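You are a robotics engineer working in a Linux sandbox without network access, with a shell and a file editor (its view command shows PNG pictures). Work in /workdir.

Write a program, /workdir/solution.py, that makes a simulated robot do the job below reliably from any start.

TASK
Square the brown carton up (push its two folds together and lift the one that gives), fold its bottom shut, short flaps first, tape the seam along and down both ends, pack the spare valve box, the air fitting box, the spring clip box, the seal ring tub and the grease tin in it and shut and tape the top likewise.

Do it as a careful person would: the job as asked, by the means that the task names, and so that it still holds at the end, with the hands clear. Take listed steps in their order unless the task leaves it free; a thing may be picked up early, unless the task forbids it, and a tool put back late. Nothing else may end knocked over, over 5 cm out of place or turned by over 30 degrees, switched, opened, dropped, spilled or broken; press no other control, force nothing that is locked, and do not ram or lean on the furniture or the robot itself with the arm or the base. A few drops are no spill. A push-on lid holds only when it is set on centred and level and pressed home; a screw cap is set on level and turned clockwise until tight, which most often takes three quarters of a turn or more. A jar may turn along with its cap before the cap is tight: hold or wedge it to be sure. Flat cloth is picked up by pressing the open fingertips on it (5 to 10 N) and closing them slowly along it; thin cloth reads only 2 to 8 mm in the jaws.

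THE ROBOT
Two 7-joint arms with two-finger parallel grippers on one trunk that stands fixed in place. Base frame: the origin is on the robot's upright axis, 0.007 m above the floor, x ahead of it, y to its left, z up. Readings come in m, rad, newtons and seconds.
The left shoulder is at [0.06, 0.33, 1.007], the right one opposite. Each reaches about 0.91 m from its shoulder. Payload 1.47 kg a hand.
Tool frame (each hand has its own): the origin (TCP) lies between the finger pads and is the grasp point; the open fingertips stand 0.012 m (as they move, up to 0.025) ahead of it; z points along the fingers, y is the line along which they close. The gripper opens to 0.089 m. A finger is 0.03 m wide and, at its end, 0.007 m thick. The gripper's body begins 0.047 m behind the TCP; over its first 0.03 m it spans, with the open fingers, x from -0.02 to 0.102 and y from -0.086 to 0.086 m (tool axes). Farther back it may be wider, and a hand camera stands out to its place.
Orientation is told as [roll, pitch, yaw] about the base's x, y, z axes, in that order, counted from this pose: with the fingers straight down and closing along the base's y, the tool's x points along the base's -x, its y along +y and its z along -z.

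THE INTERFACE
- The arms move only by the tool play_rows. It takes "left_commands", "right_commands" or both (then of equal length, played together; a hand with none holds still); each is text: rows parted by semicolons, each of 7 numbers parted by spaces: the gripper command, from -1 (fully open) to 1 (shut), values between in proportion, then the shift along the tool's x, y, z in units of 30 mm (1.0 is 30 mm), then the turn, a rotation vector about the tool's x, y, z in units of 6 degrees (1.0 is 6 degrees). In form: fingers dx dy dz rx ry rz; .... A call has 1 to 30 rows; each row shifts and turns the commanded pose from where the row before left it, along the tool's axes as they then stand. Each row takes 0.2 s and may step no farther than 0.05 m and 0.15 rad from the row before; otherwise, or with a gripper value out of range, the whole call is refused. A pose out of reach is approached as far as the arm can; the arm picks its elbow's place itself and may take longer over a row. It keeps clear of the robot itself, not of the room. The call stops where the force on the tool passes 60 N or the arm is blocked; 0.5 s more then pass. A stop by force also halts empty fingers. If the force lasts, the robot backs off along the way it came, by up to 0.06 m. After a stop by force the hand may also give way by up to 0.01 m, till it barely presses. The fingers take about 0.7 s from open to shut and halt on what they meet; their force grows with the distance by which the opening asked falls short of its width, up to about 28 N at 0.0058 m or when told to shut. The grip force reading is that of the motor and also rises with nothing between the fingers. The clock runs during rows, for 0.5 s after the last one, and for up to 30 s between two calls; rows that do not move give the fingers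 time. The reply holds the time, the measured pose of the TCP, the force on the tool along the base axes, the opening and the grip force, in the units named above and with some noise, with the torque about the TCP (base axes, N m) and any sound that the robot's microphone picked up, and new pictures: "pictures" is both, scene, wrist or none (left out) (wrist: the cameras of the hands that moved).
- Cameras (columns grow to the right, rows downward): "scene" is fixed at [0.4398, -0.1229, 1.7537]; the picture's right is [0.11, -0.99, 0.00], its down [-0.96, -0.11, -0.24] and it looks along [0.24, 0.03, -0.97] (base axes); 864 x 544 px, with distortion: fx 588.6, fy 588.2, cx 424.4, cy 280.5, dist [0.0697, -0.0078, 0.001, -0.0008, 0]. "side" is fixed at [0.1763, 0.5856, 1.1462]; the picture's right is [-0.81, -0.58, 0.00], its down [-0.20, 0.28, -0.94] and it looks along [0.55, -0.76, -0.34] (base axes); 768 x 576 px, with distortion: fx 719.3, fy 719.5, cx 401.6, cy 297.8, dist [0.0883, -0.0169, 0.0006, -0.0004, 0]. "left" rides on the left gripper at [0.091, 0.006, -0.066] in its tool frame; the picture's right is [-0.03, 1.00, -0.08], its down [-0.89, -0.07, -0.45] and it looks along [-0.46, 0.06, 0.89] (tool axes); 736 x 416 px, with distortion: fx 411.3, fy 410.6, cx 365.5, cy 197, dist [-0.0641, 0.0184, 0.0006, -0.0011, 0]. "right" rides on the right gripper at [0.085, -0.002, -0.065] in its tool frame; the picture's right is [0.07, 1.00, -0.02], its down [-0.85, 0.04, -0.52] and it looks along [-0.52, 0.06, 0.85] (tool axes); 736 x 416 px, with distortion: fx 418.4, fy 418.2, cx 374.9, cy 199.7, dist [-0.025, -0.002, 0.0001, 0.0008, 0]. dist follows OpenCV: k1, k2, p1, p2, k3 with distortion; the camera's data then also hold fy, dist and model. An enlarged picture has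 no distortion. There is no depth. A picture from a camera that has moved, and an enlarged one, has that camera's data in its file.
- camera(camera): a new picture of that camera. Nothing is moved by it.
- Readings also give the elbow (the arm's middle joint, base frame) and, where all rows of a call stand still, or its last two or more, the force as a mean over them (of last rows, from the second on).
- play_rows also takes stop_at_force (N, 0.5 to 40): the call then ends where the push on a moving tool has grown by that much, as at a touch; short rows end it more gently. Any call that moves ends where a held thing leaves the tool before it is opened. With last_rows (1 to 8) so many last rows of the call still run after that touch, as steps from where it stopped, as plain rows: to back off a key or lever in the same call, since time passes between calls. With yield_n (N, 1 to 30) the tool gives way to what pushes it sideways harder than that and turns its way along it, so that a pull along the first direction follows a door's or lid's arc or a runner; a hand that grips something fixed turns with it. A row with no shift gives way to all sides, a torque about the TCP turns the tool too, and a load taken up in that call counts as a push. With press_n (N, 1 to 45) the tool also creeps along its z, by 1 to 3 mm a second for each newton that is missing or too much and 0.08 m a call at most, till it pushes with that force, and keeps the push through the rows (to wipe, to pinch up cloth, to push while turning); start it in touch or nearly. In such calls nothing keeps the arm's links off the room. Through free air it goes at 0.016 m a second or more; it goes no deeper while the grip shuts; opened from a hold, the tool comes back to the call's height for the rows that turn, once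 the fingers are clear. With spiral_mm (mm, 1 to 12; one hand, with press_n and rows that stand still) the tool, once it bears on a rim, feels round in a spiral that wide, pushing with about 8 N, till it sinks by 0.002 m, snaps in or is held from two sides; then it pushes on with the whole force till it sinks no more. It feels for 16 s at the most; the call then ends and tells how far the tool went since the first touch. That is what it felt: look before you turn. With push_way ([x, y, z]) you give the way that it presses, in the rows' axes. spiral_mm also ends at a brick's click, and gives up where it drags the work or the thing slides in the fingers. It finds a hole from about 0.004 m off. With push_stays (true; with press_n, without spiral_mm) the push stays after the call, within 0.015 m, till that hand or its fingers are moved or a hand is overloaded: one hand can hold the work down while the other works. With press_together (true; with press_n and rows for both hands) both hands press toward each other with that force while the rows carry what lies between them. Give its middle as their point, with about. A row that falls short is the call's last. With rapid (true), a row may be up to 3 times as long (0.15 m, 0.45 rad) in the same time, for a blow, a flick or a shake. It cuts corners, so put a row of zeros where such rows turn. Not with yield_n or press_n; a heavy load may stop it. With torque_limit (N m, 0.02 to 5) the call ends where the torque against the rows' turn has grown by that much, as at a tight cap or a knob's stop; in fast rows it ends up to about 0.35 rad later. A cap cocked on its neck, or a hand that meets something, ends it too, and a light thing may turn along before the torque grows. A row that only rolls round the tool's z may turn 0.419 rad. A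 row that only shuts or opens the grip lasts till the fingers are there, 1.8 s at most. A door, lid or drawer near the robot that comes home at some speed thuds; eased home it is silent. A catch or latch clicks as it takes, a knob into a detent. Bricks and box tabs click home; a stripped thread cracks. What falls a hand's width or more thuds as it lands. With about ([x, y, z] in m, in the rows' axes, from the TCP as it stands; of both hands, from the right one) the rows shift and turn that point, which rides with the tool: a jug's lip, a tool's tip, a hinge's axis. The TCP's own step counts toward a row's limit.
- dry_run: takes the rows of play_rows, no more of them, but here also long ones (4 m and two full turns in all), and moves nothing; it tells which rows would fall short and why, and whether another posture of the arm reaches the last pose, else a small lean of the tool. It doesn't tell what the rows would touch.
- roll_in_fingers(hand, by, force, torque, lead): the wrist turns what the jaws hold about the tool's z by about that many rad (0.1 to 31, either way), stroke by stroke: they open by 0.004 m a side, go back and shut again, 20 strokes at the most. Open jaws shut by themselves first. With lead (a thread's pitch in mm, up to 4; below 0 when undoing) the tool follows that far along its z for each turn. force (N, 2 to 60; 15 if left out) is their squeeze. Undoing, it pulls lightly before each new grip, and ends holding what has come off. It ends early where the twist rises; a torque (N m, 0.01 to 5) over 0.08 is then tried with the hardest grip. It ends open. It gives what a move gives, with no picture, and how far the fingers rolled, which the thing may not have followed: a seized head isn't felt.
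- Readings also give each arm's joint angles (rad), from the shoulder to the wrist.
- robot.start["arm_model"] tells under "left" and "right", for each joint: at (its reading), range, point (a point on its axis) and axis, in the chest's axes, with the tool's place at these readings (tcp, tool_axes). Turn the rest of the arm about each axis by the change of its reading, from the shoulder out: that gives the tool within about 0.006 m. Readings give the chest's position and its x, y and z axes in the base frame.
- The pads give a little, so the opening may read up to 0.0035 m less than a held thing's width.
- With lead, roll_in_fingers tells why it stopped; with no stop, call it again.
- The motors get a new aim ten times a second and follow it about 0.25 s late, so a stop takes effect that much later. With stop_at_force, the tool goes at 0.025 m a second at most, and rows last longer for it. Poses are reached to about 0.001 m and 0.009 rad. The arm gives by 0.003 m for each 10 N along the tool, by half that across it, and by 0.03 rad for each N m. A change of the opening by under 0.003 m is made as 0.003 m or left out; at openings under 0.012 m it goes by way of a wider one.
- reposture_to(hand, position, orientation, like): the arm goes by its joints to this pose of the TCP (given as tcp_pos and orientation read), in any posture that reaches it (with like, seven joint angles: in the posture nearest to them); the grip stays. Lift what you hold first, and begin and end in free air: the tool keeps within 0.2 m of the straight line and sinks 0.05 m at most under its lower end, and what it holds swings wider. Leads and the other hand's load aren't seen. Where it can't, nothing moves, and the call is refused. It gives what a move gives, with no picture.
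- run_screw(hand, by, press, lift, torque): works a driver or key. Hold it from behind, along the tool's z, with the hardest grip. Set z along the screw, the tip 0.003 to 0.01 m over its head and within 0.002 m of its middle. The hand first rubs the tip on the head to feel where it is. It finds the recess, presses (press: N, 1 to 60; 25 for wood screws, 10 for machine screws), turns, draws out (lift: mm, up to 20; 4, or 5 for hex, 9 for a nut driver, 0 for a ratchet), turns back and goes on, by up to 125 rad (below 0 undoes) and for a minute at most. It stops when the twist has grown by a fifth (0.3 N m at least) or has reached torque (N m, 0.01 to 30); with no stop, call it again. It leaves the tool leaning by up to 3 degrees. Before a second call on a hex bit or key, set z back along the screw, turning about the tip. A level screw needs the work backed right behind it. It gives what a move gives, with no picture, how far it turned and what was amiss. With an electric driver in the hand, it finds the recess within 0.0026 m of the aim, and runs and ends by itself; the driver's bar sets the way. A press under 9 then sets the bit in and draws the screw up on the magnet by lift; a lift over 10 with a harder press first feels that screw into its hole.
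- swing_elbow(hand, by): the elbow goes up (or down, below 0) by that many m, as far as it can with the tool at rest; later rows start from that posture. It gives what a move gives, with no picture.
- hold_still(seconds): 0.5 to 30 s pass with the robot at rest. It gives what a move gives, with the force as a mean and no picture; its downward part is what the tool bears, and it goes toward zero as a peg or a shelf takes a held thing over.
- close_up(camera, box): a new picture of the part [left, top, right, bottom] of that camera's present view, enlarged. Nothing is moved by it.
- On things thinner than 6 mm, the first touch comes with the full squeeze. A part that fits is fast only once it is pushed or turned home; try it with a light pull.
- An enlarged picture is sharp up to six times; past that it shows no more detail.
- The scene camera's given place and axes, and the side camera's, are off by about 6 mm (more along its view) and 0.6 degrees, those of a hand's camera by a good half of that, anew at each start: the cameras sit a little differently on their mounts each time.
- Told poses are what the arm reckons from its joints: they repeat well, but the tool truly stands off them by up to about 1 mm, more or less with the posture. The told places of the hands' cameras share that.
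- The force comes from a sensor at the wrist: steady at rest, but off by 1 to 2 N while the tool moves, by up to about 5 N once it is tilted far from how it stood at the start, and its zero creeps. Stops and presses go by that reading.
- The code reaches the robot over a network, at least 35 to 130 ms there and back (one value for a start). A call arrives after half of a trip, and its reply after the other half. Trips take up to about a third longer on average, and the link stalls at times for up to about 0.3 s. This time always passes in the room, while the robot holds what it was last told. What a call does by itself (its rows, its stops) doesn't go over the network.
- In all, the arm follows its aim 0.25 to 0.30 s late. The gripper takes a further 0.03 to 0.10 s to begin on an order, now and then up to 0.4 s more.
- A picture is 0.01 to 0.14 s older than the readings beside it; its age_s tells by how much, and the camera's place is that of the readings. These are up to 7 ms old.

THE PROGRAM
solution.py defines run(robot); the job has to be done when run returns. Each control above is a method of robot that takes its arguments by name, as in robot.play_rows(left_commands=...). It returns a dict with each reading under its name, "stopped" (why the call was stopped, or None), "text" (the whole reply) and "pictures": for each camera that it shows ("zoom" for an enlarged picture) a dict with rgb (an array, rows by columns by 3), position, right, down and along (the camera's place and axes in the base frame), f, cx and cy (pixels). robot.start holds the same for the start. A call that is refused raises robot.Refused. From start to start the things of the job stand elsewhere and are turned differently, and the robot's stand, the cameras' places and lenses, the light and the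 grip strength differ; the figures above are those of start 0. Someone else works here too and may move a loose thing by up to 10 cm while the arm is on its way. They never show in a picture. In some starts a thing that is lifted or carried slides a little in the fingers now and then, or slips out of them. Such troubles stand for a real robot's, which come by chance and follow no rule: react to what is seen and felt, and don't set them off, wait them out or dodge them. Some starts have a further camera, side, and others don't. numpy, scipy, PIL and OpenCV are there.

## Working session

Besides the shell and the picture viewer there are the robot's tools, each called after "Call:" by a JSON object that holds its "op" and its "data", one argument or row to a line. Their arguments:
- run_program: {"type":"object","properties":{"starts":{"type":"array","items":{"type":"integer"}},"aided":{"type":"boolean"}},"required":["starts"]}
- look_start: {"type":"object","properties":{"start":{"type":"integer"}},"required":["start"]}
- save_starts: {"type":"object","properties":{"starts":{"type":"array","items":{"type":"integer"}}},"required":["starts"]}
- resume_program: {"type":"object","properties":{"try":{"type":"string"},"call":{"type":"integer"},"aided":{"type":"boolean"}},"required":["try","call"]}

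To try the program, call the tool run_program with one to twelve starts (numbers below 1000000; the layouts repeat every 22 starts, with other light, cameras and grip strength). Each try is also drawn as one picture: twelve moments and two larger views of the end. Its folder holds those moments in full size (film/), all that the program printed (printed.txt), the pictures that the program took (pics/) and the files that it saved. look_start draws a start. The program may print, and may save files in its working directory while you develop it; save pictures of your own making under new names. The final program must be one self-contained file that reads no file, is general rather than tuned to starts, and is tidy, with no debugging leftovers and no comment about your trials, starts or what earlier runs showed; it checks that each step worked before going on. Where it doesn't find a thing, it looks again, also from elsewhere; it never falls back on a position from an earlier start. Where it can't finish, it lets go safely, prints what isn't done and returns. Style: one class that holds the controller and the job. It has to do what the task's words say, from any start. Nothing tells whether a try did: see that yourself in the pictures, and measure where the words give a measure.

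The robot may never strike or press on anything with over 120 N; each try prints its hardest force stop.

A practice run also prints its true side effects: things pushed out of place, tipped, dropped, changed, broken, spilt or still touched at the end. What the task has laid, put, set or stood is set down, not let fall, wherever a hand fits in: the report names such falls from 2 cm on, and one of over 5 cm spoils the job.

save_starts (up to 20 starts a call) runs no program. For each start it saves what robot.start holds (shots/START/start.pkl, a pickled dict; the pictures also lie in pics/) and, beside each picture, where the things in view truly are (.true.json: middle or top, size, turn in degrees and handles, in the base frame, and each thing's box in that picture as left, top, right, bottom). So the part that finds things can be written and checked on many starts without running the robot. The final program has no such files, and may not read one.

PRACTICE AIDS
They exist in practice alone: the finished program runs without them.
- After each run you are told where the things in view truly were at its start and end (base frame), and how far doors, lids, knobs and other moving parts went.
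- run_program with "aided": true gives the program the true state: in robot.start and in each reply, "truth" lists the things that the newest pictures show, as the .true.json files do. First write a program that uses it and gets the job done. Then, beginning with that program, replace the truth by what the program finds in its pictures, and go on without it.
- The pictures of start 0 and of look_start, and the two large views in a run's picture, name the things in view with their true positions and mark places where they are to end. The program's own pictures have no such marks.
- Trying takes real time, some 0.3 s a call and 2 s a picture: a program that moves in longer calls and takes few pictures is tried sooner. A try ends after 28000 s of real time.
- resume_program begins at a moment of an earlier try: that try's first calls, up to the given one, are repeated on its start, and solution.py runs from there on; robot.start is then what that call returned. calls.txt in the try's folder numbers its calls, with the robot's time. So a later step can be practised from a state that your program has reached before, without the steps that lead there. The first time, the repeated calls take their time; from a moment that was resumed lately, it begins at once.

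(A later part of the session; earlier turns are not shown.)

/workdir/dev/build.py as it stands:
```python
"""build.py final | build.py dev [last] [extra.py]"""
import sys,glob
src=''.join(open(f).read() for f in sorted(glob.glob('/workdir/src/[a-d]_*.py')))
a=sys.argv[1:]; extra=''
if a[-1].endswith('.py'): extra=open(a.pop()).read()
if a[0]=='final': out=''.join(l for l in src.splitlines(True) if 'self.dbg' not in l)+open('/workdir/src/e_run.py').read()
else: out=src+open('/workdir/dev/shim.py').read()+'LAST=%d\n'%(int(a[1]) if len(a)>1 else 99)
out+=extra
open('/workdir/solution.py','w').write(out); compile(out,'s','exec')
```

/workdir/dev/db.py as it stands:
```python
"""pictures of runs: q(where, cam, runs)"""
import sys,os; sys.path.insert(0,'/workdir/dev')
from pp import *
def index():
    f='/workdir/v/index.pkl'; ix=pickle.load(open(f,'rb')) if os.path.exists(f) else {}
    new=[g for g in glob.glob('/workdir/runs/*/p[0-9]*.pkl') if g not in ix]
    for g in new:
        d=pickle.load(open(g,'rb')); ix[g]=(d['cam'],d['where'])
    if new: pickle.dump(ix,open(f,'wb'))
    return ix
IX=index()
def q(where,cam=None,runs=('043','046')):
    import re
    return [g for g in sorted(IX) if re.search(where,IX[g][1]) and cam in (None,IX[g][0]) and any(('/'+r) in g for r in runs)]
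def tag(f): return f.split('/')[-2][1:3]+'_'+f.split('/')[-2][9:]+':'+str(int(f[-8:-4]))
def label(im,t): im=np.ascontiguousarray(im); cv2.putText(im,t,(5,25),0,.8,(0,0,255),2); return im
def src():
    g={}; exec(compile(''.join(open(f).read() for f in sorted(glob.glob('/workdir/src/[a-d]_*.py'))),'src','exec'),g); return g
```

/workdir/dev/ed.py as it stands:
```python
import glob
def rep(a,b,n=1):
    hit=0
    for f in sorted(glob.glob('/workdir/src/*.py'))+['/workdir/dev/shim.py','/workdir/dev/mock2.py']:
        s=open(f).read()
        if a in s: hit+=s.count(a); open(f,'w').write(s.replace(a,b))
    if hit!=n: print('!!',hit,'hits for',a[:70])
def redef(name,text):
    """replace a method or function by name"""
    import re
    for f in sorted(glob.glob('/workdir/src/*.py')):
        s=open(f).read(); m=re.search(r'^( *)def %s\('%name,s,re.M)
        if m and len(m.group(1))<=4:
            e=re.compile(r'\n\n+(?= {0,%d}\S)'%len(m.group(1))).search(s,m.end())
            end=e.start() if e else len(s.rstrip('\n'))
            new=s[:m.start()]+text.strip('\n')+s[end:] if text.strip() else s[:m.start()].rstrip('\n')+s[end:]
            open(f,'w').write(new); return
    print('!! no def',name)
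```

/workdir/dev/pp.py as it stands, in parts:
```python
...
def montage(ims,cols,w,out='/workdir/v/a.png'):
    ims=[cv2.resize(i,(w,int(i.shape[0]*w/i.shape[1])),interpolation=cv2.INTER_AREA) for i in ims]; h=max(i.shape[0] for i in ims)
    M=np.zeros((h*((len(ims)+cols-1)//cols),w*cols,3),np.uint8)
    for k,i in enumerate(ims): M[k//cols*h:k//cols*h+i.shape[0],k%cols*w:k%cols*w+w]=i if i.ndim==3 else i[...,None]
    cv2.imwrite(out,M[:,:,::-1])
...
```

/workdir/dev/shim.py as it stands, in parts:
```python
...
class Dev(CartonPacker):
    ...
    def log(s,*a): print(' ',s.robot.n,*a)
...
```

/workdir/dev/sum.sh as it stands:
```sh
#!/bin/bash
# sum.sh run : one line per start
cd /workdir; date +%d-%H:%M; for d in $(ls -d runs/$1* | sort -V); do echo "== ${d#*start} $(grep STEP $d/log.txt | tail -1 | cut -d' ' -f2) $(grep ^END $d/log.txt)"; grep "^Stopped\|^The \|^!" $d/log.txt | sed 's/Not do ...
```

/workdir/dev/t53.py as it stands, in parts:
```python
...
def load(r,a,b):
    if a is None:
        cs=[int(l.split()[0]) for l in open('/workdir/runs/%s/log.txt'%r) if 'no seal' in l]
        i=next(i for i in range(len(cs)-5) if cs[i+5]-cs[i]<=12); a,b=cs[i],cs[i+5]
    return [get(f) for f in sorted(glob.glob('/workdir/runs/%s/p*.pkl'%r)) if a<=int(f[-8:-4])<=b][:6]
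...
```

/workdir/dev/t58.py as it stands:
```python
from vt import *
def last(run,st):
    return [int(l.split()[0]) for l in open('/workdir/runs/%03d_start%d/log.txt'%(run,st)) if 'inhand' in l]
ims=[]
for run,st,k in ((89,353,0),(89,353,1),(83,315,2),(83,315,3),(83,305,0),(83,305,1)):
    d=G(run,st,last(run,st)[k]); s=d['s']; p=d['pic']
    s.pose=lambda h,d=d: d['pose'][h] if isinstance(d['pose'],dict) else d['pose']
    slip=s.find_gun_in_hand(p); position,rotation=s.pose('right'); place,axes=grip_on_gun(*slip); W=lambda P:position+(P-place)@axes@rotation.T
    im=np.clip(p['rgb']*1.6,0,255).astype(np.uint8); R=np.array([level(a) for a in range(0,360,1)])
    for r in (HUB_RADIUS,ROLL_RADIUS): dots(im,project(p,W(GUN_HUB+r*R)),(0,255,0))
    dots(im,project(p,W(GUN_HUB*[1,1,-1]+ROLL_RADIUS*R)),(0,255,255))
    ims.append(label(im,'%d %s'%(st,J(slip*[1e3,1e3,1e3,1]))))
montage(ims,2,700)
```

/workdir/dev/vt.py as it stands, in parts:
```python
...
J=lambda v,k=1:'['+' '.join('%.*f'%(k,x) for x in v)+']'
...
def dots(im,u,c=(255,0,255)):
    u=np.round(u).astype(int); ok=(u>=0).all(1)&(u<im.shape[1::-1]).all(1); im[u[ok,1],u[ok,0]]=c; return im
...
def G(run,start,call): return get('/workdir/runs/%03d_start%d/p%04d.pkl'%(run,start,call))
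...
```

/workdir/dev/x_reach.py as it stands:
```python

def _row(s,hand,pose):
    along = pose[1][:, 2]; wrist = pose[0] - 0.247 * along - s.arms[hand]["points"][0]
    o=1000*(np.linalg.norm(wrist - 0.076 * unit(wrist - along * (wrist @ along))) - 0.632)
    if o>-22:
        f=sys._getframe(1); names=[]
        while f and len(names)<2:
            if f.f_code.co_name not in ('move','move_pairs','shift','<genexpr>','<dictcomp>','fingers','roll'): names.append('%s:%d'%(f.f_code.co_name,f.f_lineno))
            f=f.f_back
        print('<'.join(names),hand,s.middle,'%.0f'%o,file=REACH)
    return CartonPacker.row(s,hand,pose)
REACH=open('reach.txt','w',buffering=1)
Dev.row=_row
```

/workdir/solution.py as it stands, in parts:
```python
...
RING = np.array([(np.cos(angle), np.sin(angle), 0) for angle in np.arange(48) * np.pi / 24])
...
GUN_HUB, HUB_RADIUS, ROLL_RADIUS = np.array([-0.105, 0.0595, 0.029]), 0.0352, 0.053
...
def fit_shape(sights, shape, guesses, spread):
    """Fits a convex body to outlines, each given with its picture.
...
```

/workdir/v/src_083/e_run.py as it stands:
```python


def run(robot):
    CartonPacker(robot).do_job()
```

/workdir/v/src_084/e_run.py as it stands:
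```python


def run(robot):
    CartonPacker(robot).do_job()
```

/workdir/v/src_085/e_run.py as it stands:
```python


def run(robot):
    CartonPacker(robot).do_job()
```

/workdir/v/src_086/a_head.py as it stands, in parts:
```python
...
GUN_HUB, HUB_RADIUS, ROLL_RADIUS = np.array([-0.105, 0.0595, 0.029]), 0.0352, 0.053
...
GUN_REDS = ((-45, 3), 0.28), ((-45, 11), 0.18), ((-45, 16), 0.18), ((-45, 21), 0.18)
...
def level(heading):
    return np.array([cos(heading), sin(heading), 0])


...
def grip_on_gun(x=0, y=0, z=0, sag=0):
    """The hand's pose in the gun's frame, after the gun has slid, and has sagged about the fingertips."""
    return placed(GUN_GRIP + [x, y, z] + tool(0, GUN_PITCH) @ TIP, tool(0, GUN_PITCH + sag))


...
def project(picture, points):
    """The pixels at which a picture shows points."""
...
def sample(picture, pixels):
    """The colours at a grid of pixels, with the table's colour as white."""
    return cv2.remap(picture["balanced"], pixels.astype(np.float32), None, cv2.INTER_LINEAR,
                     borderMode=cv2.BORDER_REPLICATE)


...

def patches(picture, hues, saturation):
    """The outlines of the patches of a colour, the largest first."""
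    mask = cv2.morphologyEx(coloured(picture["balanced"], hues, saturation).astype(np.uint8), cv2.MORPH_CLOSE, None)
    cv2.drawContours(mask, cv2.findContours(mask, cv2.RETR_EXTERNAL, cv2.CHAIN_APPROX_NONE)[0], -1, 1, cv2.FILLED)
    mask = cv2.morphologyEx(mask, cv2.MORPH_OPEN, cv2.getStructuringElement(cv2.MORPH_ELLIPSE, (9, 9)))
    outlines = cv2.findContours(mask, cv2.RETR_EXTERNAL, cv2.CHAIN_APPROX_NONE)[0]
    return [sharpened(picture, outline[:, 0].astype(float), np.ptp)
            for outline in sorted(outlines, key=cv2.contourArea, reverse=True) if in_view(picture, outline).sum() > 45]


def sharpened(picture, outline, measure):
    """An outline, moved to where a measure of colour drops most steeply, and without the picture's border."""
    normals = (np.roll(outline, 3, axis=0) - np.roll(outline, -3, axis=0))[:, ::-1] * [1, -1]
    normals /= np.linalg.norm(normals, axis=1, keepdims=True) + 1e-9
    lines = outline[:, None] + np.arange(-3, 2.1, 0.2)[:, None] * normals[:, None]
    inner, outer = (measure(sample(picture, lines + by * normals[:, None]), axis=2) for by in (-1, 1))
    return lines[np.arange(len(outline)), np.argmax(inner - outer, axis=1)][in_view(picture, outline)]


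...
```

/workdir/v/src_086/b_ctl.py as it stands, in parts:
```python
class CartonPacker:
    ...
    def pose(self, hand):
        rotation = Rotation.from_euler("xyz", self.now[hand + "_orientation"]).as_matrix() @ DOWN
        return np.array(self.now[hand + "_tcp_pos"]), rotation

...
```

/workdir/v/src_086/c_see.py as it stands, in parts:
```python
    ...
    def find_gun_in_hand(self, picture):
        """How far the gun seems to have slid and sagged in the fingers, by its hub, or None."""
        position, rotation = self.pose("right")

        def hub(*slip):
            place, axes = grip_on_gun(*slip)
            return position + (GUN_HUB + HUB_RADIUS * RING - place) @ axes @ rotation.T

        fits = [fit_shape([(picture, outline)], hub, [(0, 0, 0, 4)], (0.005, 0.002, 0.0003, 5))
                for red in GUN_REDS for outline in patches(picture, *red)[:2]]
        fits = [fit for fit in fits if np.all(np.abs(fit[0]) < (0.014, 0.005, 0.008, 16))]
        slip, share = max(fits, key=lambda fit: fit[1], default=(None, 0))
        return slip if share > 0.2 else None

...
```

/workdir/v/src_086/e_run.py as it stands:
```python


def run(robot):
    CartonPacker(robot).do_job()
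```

View /workdir/v/a.png

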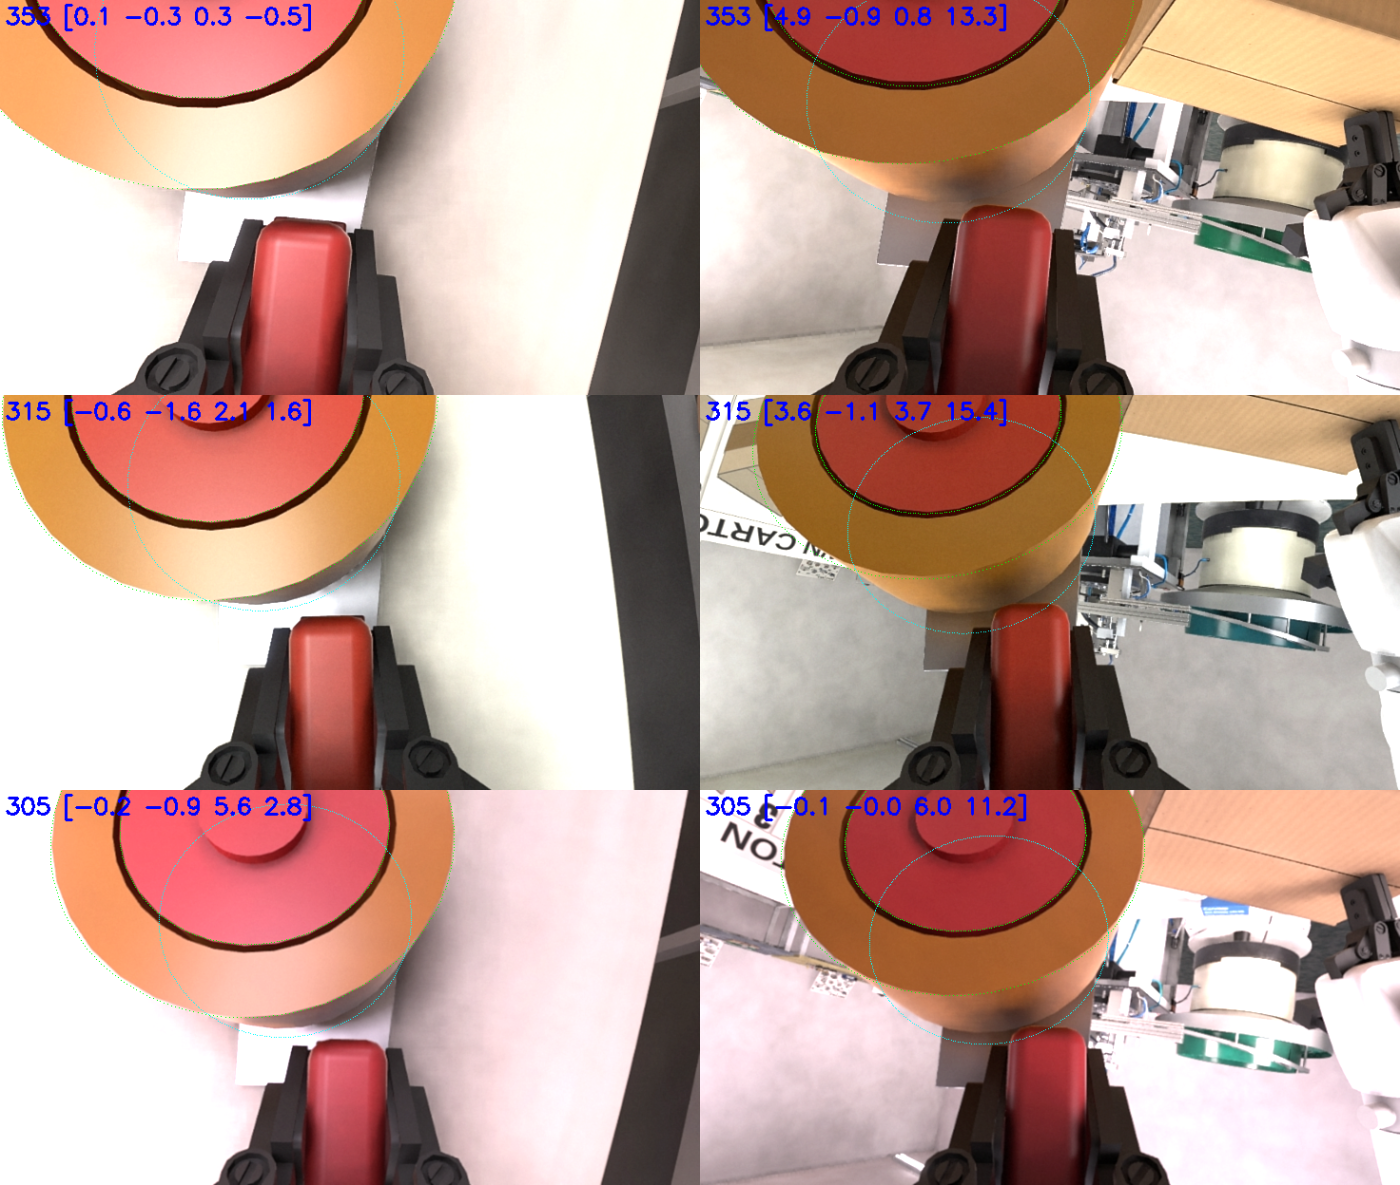

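```bash
cd /workdir && python3 - <<'E'
import sys; sys.path.insert(0,'dev')
from ed import *
rep('''def patches(picture, hues, saturation):
    """The outlines of the patches of a colour, the largest first."""''','''def patches(picture, hues, saturation, fringe=3):
    """The outlines of the patches of a colour, the largest first, less a dull fringe of up to so many pixels."""''')
rep("sharpened(picture, outline[:, 0].astype(float), np.ptp)","sharpened(picture, outline[:, 0].astype(float), np.ptp, fringe)")
rep("def sharpened(picture, outline, measure):","def sharpened(picture, outline, measure, fringe=3):")
rep("np.arange(-3, 2.1, 0.2)","np.arange(-fringe, 2.1, 0.2)")
rep("for red in GUN_REDS for outline in patches(picture, *red)[:2]]","for red in GUN_REDS for outline in patches(picture, *red, fringe=14)[:2]]  # the hub's side is dark red")
E
awk 'length>120' src/*.py; cd dev && cat > t59.py <<'E'
from vt import *
import re
OLD={}; exec(''.join(open(f).read() for f in sorted(glob.glob('/workdir/v/src_086/[a-d]_*.py'))),OLD)
def rim_miss(s,p,slip):
    """px by which the roll's lower rim lies outside the modelled one"""
    position,rotation=s.pose('right'); place,axes=grip_on_gun(*slip); W=lambda P:position+(P-place)@axes@rotation.T
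    R=np.array([level(a) for a in range(160,195)]); u=project(p,W(GUN_HUB*[1,1,-1]+ROLL_RADIUS*R)); offs=np.arange(-40,20.)
    c=sample(p,u[:,None]+offs[:,None]*[0,1]); sat=(np.log(c[...,0]+.02)-np.log(c[...,2]+.02)).mean(0)
    return offs[2+np.argmax(sat[:-4]-sat[4:])]
if __name__=='__main__':
  rows=[]
  for f in sorted(glob.glob('/workdir/runs/08[2-9]*/log.txt')):
    run,st=map(int,re.findall(r'\d+',f.split('/')[-2])); prev=None
    for c in [int(l.split()[0]) for l in open(f) if 'inhand' in l]:
        d=G(run,st,c); s=d['s']; p=d['pic']; s.pose=lambda h,d=d:d['pose'][h]
        cur=[OLD['CartonPacker'].find_gun_in_hand(s,p),s.find_gun_in_hand(p)]
        if (cur[0] is None)!=(cur[1] is None): print('differs',run,st,c,cur)
        if cur[0] is None or cur[1] is None: prev=None; continue
        cur=[np.append(x*[1e3,1e3,1e3,1],rim_miss(s,p,x)) for x in cur]
        if 'measure_gun' in d['where'] and prev: rows.append((run,st,c,cur[0]-prev[0],cur[1]-prev[1]))
        prev=cur
  pickle.dump(rows,open('/workdir/v/inhand.pkl','wb'))
  for r in rows:
    if abs(r[3][3]-r[4][3])>1.5 or abs(r[4][4])>8: print(*r[:3],'old',J(r[3][[0,3,4]]),'new',J(r[4][[0,3,4]]))
  for k in (3,4): A=np.array([r[k] for r in rows]); print(len(A),'x sd',A[:,0].std().round(2),'rim',np.percentile(abs(A[:,4]),[50,80,90,100]))
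E
python3 t59.py
```

```text
82 303 442 old [0.8 4.0 -14.0] new [0.8 4.1 -14.0]
82 305 460 old [0.2 8.6 -25.0] new [0.3 8.8 -26.0]
82 308 206 old [2.1 8.2 -33.0] new [2.0 8.2 -33.0]
82 308 505 old [1.6 8.4 -32.0] new [1.5 8.3 -32.0]
82 310 258 old [0.2 0.4 -13.0] new [-0.5 -0.8 -11.0]
83 302 478 old [2.6 3.8 -29.0] new [0.6 2.8 -23.0]
83 305 209 old [0.1 8.4 -25.0] new [0.1 8.6 -25.0]
83 305 447 old [0.0 8.1 -23.0] new [0.1 8.3 -23.0]
83 311 215 old [2.3 8.9 -30.0] new [1.1 8.6 -32.0]
83 311 443 old [0.4 6.9 -29.0] new [1.0 8.1 -31.0]
83 312 194 old [2.4 1.9 -19.0] new [0.3 0.3 -14.0]
83 312 429 old [2.5 3.1 -22.0] new [0.2 1.2 -15.0]
83 314 290 old [-0.0 7.6 -32.0] new [0.3 8.1 -32.0]
83 314 518 old [0.3 8.0 -32.0] new [0.8 8.6 -32.0]
83 316 218 old [0.1 7.6 -30.0] new [0.1 7.6 -30.0]
83 316 452 old [-0.1 8.0 -34.0] new [-0.1 8.0 -34.0]
83 318 230 old [3.5 7.4 -8.0] new [0.9 5.9 -1.0]
83 319 245 old [0.3 8.5 -31.0] new [0.5 8.8 -31.0]
83 319 468 old [1.2 7.9 -30.0] new [1.5 8.3 -31.0]
83 320 207 old [-0.9 6.5 -20.0] new [0.2 7.9 -24.0]
83 320 452 old [-0.8 7.6 -20.0] new [0.2 8.7 -24.0]
84 322 247 old [-2.2 1.0 -6.0] new [-0.9 2.8 -10.0]
84 323 194 old [-0.5 7.4 -24.0] new [-0.2 8.0 -24.0]
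84 323 429 old [-0.3 7.7 -23.0] new [-0.2 8.1 -24.0]
84 327 209 old [1.1 8.7 -31.0] new [-0.1 8.1 -31.0]
84 327 447 old [-0.4 7.0 -30.0] new [0.3 8.1 -31.0]
84 329 188 old [4.0 10.6 -32.0] new [1.2 8.2 -28.0]
84 330 201 old [0.7 2.2 -9.0] new [0.7 2.2 -9.0]
85 205 207 old [0.6 8.0 -28.0] new [0.8 8.5 -29.0]
85 205 442 old [0.0 7.3 -33.0] new [0.5 8.1 -28.0]
85 314 232 old [0.7 7.4 -33.0] new [1.1 8.0 -33.0]
85 314 523 old [0.2 6.8 -32.0] new [0.7 7.6 -32.0]
85 329 188 old [4.6 10.6 -33.0] new [1.6 7.9 -30.0]
85 329 422 old [4.1 11.1 -33.0] new [0.8 8.0 -28.0]
85 331 209 old [0.1 2.0 -16.0] new [0.1 2.0 -16.0]
85 331 449 old [0.7 1.1 -12.0] new [0.7 1.1 -12.0]
89 353 209 old [4.8 13.7 -21.0] new [1.9 9.6 -7.0]
89 353 243 old [4.1 11.8 -15.0] new [1.4 7.6 -2.0]
89 353 303 old [5.3 13.2 -20.0] new [2.2 8.7 -5.0]
89 353 340 old [4.6 13.1 -17.0] new [1.7 8.6 -2.0]
92 x sd 1.56 rim [ 6.5 29.  32.  34. ]
92 x sd 0.74 rim [ 5.  27.6 31.  34. ]
```

```bash
cd /workdir && python3 - <<'E'
import sys; sys.path.insert(0,'dev')
from ed import *
rep("[:2]]  # the hub's side is dark red","[:2]]  # its side is dull red")
E
awk 'length>120' src/*.py; grep -n "fringe" src/*.py | cut -c1-160; (cd dev && python3 t58.py && python3 -c "
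import cv2; im=cv2.imread('/workdir/v/a.png'); cv2.imwrite('/workdir/v/a.png',cv2.resize(im[:790],None,fx=.75,fy=.75,interpolation=cv2.INTER_AREA))"); python3 dev/build.py dev 99 dev/x_reach.py
```

```text
src/a_head.py:284:def patches(picture, hues, saturation, fringe=3):
src/a_head.py:285:    """The outlines of the patches of a colour, the largest first, less a dull fringe of up to so many pixels."""
src/a_head.py:290:    return [sharpened(picture, outline[:, 0].astype(float), np.ptp, fringe)
src/a_head.py:294:def sharpened(picture, outline, measure, fringe=3):
src/a_head.py:298:    lines = outline[:, None] + np.arange(-fringe, 2.1, 0.2)[:, None] * normals[:, None]
src/c_see.py:229:                for red in GUN_REDS for outline in patches(picture, *red, fringe=14)[:2]]  # its side is dull red
```

View /workdir/v/a.png

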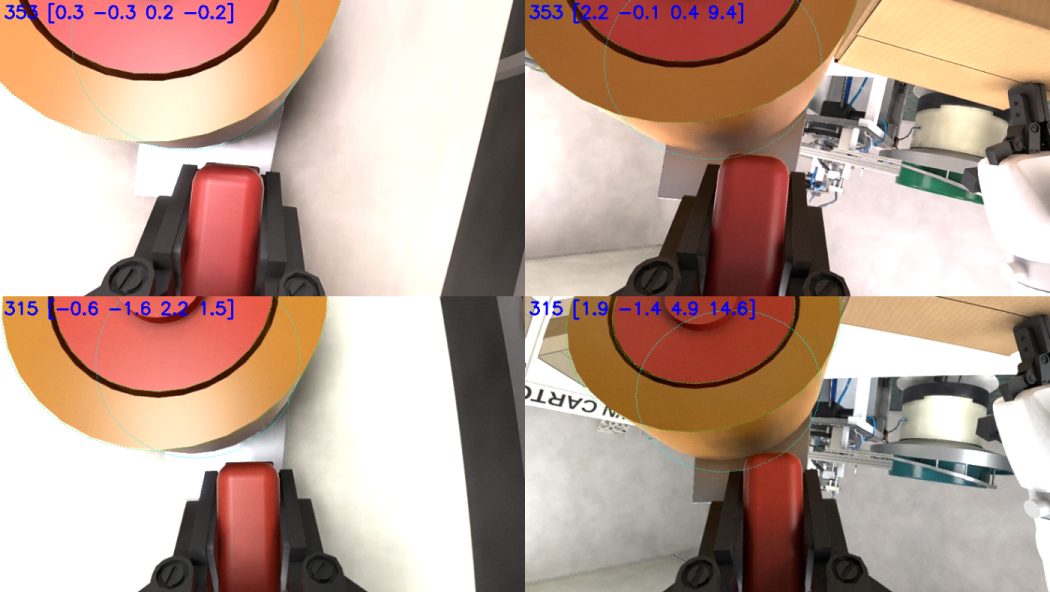

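```bash
cd /workdir && cp solution.py v/dev_090.py && cp v/final_087.py solution.py && cd dev && cat > t60.py <<'E'
from vt import *
rows=pickle.load(open('/workdir/v/inhand.pkl','rb'))
for r in rows:
    n=r[4]
    if abs(n[2])>0.8 or abs(n[0])>1.5 or n[3]>9: print(*r[:3],J(n[:4]))
print(np.sort([r[4][3] for r in rows]).round(1))
ims=[]
for run,st,c in [r[:3] for r in rows if r[4][3]>9.8][:4]:
    d=G(run,st,c); s=d['s']; p=d['pic']; s.pose=lambda h,d=d:d['pose'][h]; position,rotation=s.pose('right')
    def hub(*slip):
        place,axes=grip_on_gun(*slip); return position+(GUN_HUB+HUB_RADIUS*RING-place)@axes@rotation.T
    F=[(fit_shape([(p,o)],hub,[(0,0,0,4)],(0.005,0.002,0.0003,5)),o) for red in GUN_REDS for o in patches(p,*red,fringe=14)[:2]]
    print(st,c,[(J(f[0]*[1e3,1e3,1e3,1]),round(float(f[1]),2)) for f,o in F if f[1]>.2])
    f,o=max(F,key=lambda x:x[0][1]); im=np.clip(p['rgb']*1.8,0,255).astype(np.uint8); dots(im,o,(0,255,255)); ims.append(im[:260,:500])
montage(ims,2,700)
E
python3 t60.py
```

```text
82 307 198 [0.2 0.0 1.0 -0.4]
82 308 206 [2.0 0.1 -0.1 8.2]
82 308 505 [1.5 0.1 0.4 8.3]
83 311 215 [1.1 -0.8 0.8 8.6]
83 311 443 [1.0 -0.6 1.0 8.1]
83 315 207 [1.3 0.4 0.6 9.1]
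83 315 441 [2.5 0.2 2.7 13.1]
83 319 468 [1.5 0.1 0.2 8.3]
84 321 280 [-0.1 0.3 0.8 1.0]
84 324 261 [1.2 1.0 1.0 8.0]
84 325 444 [2.2 -0.1 0.4 6.2]
85 324 220 [-0.2 0.7 0.9 7.5]
85 324 455 [-1.4 0.5 2.0 10.2]
85 329 188 [1.6 -0.5 -0.1 7.9]
89 353 209 [1.9 0.2 0.3 9.6]
89 353 303 [2.2 -0.4 0.2 8.7]
89 353 340 [1.7 -0.5 -0.2 8.6]
89 353 405 [1.6 0.3 1.1 9.7]
[-0.8 -0.8 -0.5 -0.5 -0.4 -0.4 -0.4 -0.4 -0.4 -0.4 -0.3 -0.3 -0.3 -0.3 -0.2 -0.2 -0.1 -0.1 -0.1 -0.1 -0.1 -0.1 -0.  -0.  -0.  -0.   0.   0.   0.1  0.1  0.1  0.2  0.2  0.2  0.2  0.3  0.4  0.7  0.8  0.9  1.   1.1  1.1
  1.2  1.7  1.7  1.9  2.   2.2  2.8  2.8  4.1  4.5  5.9  6.2  7.5  7.6  7.6  7.6  7.8  7.9  7.9  8.   8.   8.   8.   8.   8.1  8.1  8.1  8.1  8.1  8.1  8.2  8.2  8.3  8.3  8.3  8.5  8.6  8.6  8.6  8.6  8.7  8.7  8.8
  8.8  9.1  9.6  9.7 10.2 13.1]
315 441 [('[2.0 -1.4 4.7 14.8]', 0.53), ('[1.9 -1.4 4.9 14.6]', 0.53), ('[2.0 -1.4 4.8 14.7]', 0.53)]
324 455 [('[-1.6 0.5 4.0 11.8]', 0.56), ('[-1.5 0.5 4.0 11.8]', 0.56), ('[-1.6 0.5 4.0 11.8]', 0.56)]
```

```bash
cd /workdir && python3 dev/build.py dev 99 dev/x_reach.py
```

```text
(no output)
```

Call:
{"op": "run_program", "data": {
  "starts": [353,315]
}}

```text
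start 353: the program ran to its end; ended at 964 s after 540 calls; force stops 0; side effects: none; picture: runs/090_start353/film.png
truly, at the start (base frame, m): brown carton middle [0.677, -0.207, 0.77], turned -86.0 degrees; spare valve box middle [0.874, 0.18, 0.786], turned -32.0 degrees; brown carton inside top [0.632, -0.21, 0.857], turned -86.0 degrees; air fitting box middle [0.596, 0.119, 0.784], turned 115.0 degrees; spring clip box middle [0.73, 0.128, 0.783], turned -167.0 degrees; seal ring tub middle [0.687, 0.294, 0.789], turned 78.0 degrees; grease tin middle [0.593, 0.012, 0.785], turned 86.0 degrees; brown carton left bottom flap middle [0.585, -0.178, 0.777], turned to 0.0 degrees (shut 90.0, open 0.0); brown carton front bottom flap middle [0.583, -0.213, 0.77], turned to -0.0 degrees (shut 90.0, open 0.0); brown carton left wall middle [0.674, -0.172, 0.777], turned to 2.0 degrees (shut 90.0, open 0.0); brown carton back bottom flap middle [0.595, -0.382, 0.78], turned to 0.0 degrees (shut 90.0, open 0.0); brown carton right bottom flap middle [0.601, -0.417, 0.773], turned to -0.0 degrees (shut 90.0, open 0.0); brown carton back wall middle [0.688, -0.376, 0.78], turned to 178.0 degrees (shut 90.0, open 0.0); brown carton left top flap middle [0.764, -0.165, 0.777], turned to 0.0 degrees (shut 90.0, open 0.0); brown carton front top flap middle [0.77, -0.2, 0.77], turned to -0.0 degrees (shut 90.0, open 0.0); brown carton right wall middle [0.691, -0.411, 0.773], turned to 2.0 degrees (shut 90.0, open 0.0)
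truly, at the end (base frame, m): brown carton middle [0.709, 0.023, 0.821], turned -33.0 degrees; brown carton inside top [0.662, -0.05, 0.776], turned -33.0 degrees; air fitting box middle [0.724, -0.057, 0.791], turned -174.0 degrees; seal ring tub middle [0.649, -0.038, 0.795], turned 60.0 degrees; grease tin middle [0.616, 0.013, 0.792], turned 41.0 degrees
truly, parts that move: brown carton left bottom flap turns from 90 (shut) to 0 (open) degrees: 0 at the start, 0 to 98.9 on the way, 89.7 at the end; brown carton front bottom flap turns from 90 (shut) to 0 (open) degrees: -0 at the start, -0 to 90.3 on the way, 90 at the end; brown carton left wall turns from 90 (shut) to 0 (open) degrees: 2 at the start, 2 to 103.6 on the way, 90.4 at the end; brown carton back bottom flap turns from 90 (shut) to 0 (open) degrees: 0 at the start, 0 to 90.3 on the way, 90 at the end; brown carton right bottom flap turns from 90 (shut) to 0 (open) degrees: -0 at the start, -0 to 97.2 on the way, 89.7 at the end; brown carton back wall turns from 90 (shut) to 0 (open) degrees: 178 at the start, 45 to 178 on the way, 89.6 at the end; brown carton left top flap turns from 90 (shut) to 0 (open) degrees: 0 at the start, 0 to 97.7 on the way, 87.8 at the end; brown carton front top flap turns from 90 (shut) to 0 (open) degrees: -0 at the start, -0.9 to 90.3 on the way, 52.3 at the end

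start 315: the program ran to its end; ended at 951 s after 513 calls; force stops 0; side effects: none; picture: runs/090_start315/film.png
truly, at the start (base frame, m): brown carton middle [0.712, -0.241, 0.765], turned -97.0 degrees; spare valve box middle [0.673, -0.025, 0.782], turned -178.0 degrees; brown carton inside top [0.668, -0.236, 0.852], turned -97.0 degrees; air fitting box middle [0.713, 0.207, 0.78], turned -108.0 degrees; spring clip box middle [0.542, 0.076, 0.778], turned 14.0 degrees; seal ring tub middle [0.535, -0.073, 0.784], turned -45.0 degrees; grease tin middle [0.806, 0.129, 0.78], turned -159.0 degrees; brown carton front bottom flap middle [0.619, -0.23, 0.765], turned to 0.0 degrees (shut 90.0, open 0.0); brown carton left bottom flap middle [0.627, -0.196, 0.772], turned to 0.0 degrees (shut 90.0, open 0.0); brown carton back bottom flap middle [0.598, -0.399, 0.775], turned to 0.0 degrees (shut 90.0, open 0.0); brown carton right bottom flap middle [0.598, -0.434, 0.768], turned to -0.0 degrees (shut 90.0, open 0.0); brown carton left wall middle [0.716, -0.207, 0.772], turned to 2.0 degrees (shut 90.0, open 0.0)
truly, at the end (base frame, m): brown carton middle [0.666, -0.013, 0.816], turned -29.0 degrees; spare valve box middle [0.543, -0.116, 0.789], turned 151.0 degrees; brown carton inside top [0.624, -0.089, 0.771], turned -29.0 degrees; air fitting box middle [0.687, -0.093, 0.787], turned -170.0 degrees; spring clip box middle [0.635, -0.163, 0.785], turned -26.0 degrees; seal ring tub middle [0.608, -0.078, 0.789], turned 7.0 degrees
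truly, parts that move: brown carton front bottom flap turns from 90 (shut) to 0 (open) degrees: 0 at the start, -0.1 to 90.3 on the way, 90 at the end; brown carton left bottom flap turns from 90 (shut) to 0 (open) degrees: 0 at the start, 0 to 98.3 on the way, 89.7 at the end; brown carton back bottom flap turns from 90 (shut) to 0 (open) degrees: 0 at the start, 0 to 90.3 on the way, 90 at the end; brown carton right bottom flap turns from 90 (shut) to 0 (open) degrees: -0 at the start, -0.1 to 96.3 on the way, 89.7 at the end; brown carton left wall turns from 90 (shut) to 0 (open) degrees: 2 at the start, 2 to 102.7 on the way, 89.9 at the end; brown carton right wall turns from 90 (shut) to 0 (open) degrees: 2 at the start, 2 to 135 on the way, 89.9 at the end; brown carton back wall turns from 90 (shut) to 0 (open) degrees: 178 at the start, 45 to 178 on the way, 90.1 at the end; brown carton back top flap turns from 90 (shut) to 0 (open) degrees: 0 at the start, 0 to 90.3 on the way, 90.2 at the end
```

```bash
cd /workdir && cp v/final_087.py solution.py; dev/sum.sh 090; grep -h "inhand\|tape " runs/090_start315/log.txt | cut -c1-100;  sed -n '/STEP 4/,/STEP 5/p;/STEP 8/,$p' runs/090_start353/log.txt | cut -c1-150
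```

```text
05-15:01
== 315 9 END 513 t 951
! 94 an item was not felt between the fingers grip:1215<pick:1197<put_aside:1137
== 353 8 
! 56 an item was not felt between the fingers grip:1215<pick:1197<put_aside:1137
! 454 what the right hand held has slipped out lay_strip:1771<tape_seam:1815
! 472 the right arm does not reach [ 0.827 -0.142  0.931] inverse:441<travel:549<drag:593
! 488 the right arm does not reach [ 0.827 -0.142  0.931] inverse:441<travel:549<drag:593
! 504 the right arm does not reach [ 0.827 -0.142  0.931] inverse:441<travel:549<drag:593
! 520 the right arm does not reach [ 0.826 -0.141  0.931] inverse:441<travel:549<drag:593
! 536 the right arm does not reach [ 0.826 -0.142  0.931] inverse:441<travel:549<drag:593
Stopped: the right arm does not reach [ 0.826 -0.142  0.931]. 
  229 inhand [0.3 -0.1 -1.1 -0.1]
  233 inhand [1.8 0.3 -0.4 8.9]
  271 tape True [0.38 0.42 0.51 0.51 0.51 0.56 0.50 0.51 0.43 0.36 0.31 0.19]
  275 tape True [0.57 0.56 0.56]
  278 tape True [0.16 0.15 0.21]
  464 inhand [0.0 -0.2 -1.0 -0.0]
  468 inhand [2.0 -0.1 -0.3 9.1]
  505 tape True [0.39 0.45 0.50 0.52 0.54 0.53 0.47 0.44 0.41 0.36 0.29 0.17]
  509 tape True [0.61 0.56 0.53]
  512 tape True [0.22 0.21 0.19]
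STEP 4 tape_seam call 206 t 378
  209 carton 0.3 moved [3.0 -2.1] 1.3 share 0.84
  211 gun ('[823 -553]', 17, 1)
  213 gun ('[820 -553]', 17, 1)
  217 inhand [-0.1 0.1 -0.4 -1.4]
  221 inhand [-1.3 0.1 0.8 11.7]
  257 carton 0.2 moved [0.1 -1.9] 0.1 share 0.94
  257 tape True [0.36 0.42 0.52 0.52 0.53 0.54 0.52 0.49 0.41 0.34 0.25 0.15]
  261 tape True [1.02 0.96 0.95]
  264 tape True [0.42 0.29 0.19]
STEP 5 stand_upright call 264 t 487
STEP 8 tape_seam call 437 t 824
  440 carton -0.4 moved [-0.2 -1.1] 0.0 share 0.86
  442 gun ('[834 -550]', 18, 1)
  444 gun ('[831 -550]', 18, 1)
  448 inhand [-1.5 0.3 -0.6 -2.7]
  452 inhand [0.8 0.2 -1.2 6.3]
! 454 what the right hand held has slipped out lay_strip:1771<tape_seam:1815
  461 carton -0.5 moved [-0.0 0.4] 0.1 share 0.76
  463 gun None
  465 gun None
  467 gun None
  469 gun None
  471 gun ('[830 -95]', -108, 1)
! 472 the right arm does not reach [ 0.827 -0.142  0.931] inverse:441<travel:549<drag:593
  477 carton -0.5 moved [0.1 -0.0] -0.0 share 0.75
  479 gun None
  481 gun None
  483 gun None
  485 gun None
  487 gun ('[830 -95]', -108, 1)
! 488 the right arm does not reach [ 0.827 -0.142  0.931] inverse:441<travel:549<drag:593
  493 carton -0.4 moved [-0.2 0.1] -0.0 share 0.75
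  495 gun None
  497 gun None
  499 gun None
  501 gun None
  503 gun ('[830 -95]', -109, 1)
! 504 the right arm does not reach [ 0.827 -0.142  0.931] inverse:441<travel:549<drag:593
  509 carton -0.5 moved [0.0 -0.3] -0.0 share 0.76
  511 gun None
  513 gun None
  515 gun None
  517 gun None
  519 gun ('[830 -95]', -108, 1)
! 520 the right arm does not reach [ 0.826 -0.141  0.931] inverse:441<travel:549<drag:593
  525 carton -0.5 moved [0.2 -0.0] -0.0 share 0.75
  527 gun None
  529 gun None
  531 gun None
  533 gun None
  535 gun ('[829 -95]', -109, 1)
! 536 the right arm does not reach [ 0.826 -0.142  0.931] inverse:441<travel:549<drag:593
Stopped: the right arm does not reach [ 0.826 -0.142  0.931]. Not done: tape the top; put the tape gun back
```

```bash
cd /workdir && ls && wc -l src/*.py solution.py && diff <(cat v/final_087.py) solution.py | head -5; grep -n "def drag_gun" -A60 src/d_job.py | head -120
```

```text
dev
pics
runs
shots
solution.py
src
start0
v
   366 src/a_head.py
   234 src/b_ctl.py
   366 src/c_see.py
  1002 src/d_job.py
     4 src/e_run.py
  1968 solution.py
  3940 total
674:    def drag_gun(self):
675-        """Slides a fallen gun by its roll toward the free part of the table, if the fingers get at that."""
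676-        origin, axes = self.gun
677-        top = origin + axes @ (GUN_HUB * [1, 1, axes[2, 2]])
678-        doubt = 0.027 * (abs(axes[2, 2]) < 0.5)  # the place of a gun that stands on edge is known only roughly
679-        way = (0.1 + 2 * doubt) * unit((self.brink - 0.1 * Y - top) * [1, 1, 0])
680-        try:
681-            pose = self.hooking("right", top, ROLL_RADIUS + doubt, way, self.standing_carton())
682-        except RuntimeError:
683-            self.swing_gun()
684-        else:
685-            self.drag("right", pose, way)
686-
687-    def swing_gun(self):
688-        """Swings a fallen gun's handle sideways, toward the free part of the table."""
689-        origin, axes = self.gun
690-        point, side = origin + axes @ GUN_HANDLE, np.cross(Z, axes[:, 0])
691-        way = 0.1 * np.sign(side @ (self.brink - point)) * side + 0.03 * axes[:, 0]
692-        self.drag("right", self.hooking("right", point, 0.027, way, self.standing_carton()), way)
693-
694-    def fetch_gun(self):
695-        """Brings a fallen gun to the table's edge, and its handle toward the robot as far as one grip allows."""
696-        (origin, axes), carton = self.gun, self.standing_carton()
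697-        point, middle, heading = origin + axes @ GUN_HANDLE, origin + axes @ GUN_MIDDLE, heading_of(axes[:, 0])
698-        way, bearing = (self.brink - middle) * [1, 1, 0], self.bearing("right", point)
699-        aside = wrap(2 * (heading - bearing)) / 2
700-        for pitch in (0, 10, 20, 30, GUN_PITCH):
701-            grip = point, tool(bearing + aside, pitch)
702-            room = distance_to(carton, hand_points(grip, OPEN)).min()
703-            if room > 0.01 and self.within_reach("right", shifted(grip, 0.1 * Z)):
704-                break
705-        else:
706-            self.drag_gun()
707-            return
708-        twist = np.clip(aside + wrap(heading_of(self.edges[0][0]) - 8 - heading), pitch - 130, 130 - pitch) - aside
709-        turns = [turn(Z, angle) for angle in np.linspace(0, twist, 6)]
710-        if abs(axes[2, 2]) < 0.5:  # it stands on edge, and is tilted till it comes to lie
711-            way += 0.05 * X
712-            tilt = np.sign(level(heading + 90) @ level(bearing))
713-            turns = [turn(level(heading), tilt * angle) for angle in (0, 25, 50)]
714-        poses = [grip, shifted(grip, way * [0.3, 0.5, 0])]
715-        poses += [(middle + way + rotation @ (point - middle), rotation @ grip[1]) for rotation in turns]
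716-        self.travel("right", shifted(grip, 0.1 * Z))
717-        gripped = self.grip_handle(grip, OPEN)
718-        if gripped:
719-            self.move(right=[shifted(pose, 0.012 * Z) for pose in poses] + poses[-1:], speed=0.1)
720-        self.leave_handle()
721-        if not gripped:
722-            self.swing_gun()
723-
724-    def roll_gun_over(self):
725-        """Rolls over a gun that lies hub down at the table's edge, with the hand in line with its handle."""
726-        def on_end(lift, roll, pitch=90):
727-            origin, axes = self.gun
728-            return origin + axes @ GUN_END + lift * Z, tool(heading_of(axes[:, 0]), pitch) @ turn(Z, -roll)
729-
730-        self.travel("right", on_end(0.08, 35, 80), POSTURE_ROLL)
731-        if self.grip_handle(on_end(0, 8)):
732-            self.move(right=[on_end(0.027 * sin(roll) ** 0.5, roll) for roll in range(20, 181, 20)])
733-        self.fingers("right", 0.05)
734-        self.move(right=[shifted(self.aim["right"], 0.045 * Z), on_end(0.12, 90, 60)], speed=0.1)
```

```bash
cd /workdir && grep -n "def hooking" -B1 -A75 src/b_ctl.py | head -150; python3 dev/pp.py 090_start353 3 520 463 465 467 469 471
```

```text
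208-
209:    def hooking(self, hand, top, to_edge, way, *obstacles):
210-        """The pose from which to drag a thing by a vector: behind its edge or, if that is too far off, on its top."""
211-        choices = []
212-        for behind, twist, pitch in itertools.product((True, False), (0, 25, 50, 75), (20, 35, 45, 52, 58)):
213-            heading = self.bearing(hand, top) + twist
214-            offset = to_edge + 0.009 + 0.016 * abs(sin(heading - heading_of(way)))
215-            pose = touching(top - (offset * unit(way) + 0.007 * Z if behind else 0.01 * Z), Z, tool(heading, pitch))
216-            points = np.vstack([hand_points(shifted(pose, part * way), 0.02) for part in np.linspace(0, 1, 5)])
217-            room = min([0.04] + [distance_to(thing, points).min() for thing in obstacles])
218-            if room > 0.01:
219-                choices.append((pose, -self.overreach(hand, pose), behind, room))
220-        if not choices:
221-            raise RuntimeError("a thing lies where the fingers cannot get at it")
222-        return max(choices, key=lambda choice: choice[1:])[0]
223-
224-    def drag(self, hand, pose, way, opening=0.02, press=20):
225-        """Lowers the fingers to a pose and slides a thing by a vector; if they land on it, they press on it."""
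226-        self.fingers(hand, opening)
227-        self.travel(hand, shifted(pose, 0.09 * Z))
228-        self.move(**{hand: shifted(pose, 0.06 * Z)}, speed=0.05)
229-        if self.move(**{hand: pose}, stop_at_force=3):
230-            if self.pose(hand)[0][2] - pose[0][2] > 0.028:
231-                raise RuntimeError("something is in the fingers' way")
232-            self.shift(hand, -press / STIFFNESS * Z, speed=0.04)
233-        self.shift(hand, way + 0.009 * unit(way), speed=0.07)
234-        self.shift(hand, 0.1 * Z)
```

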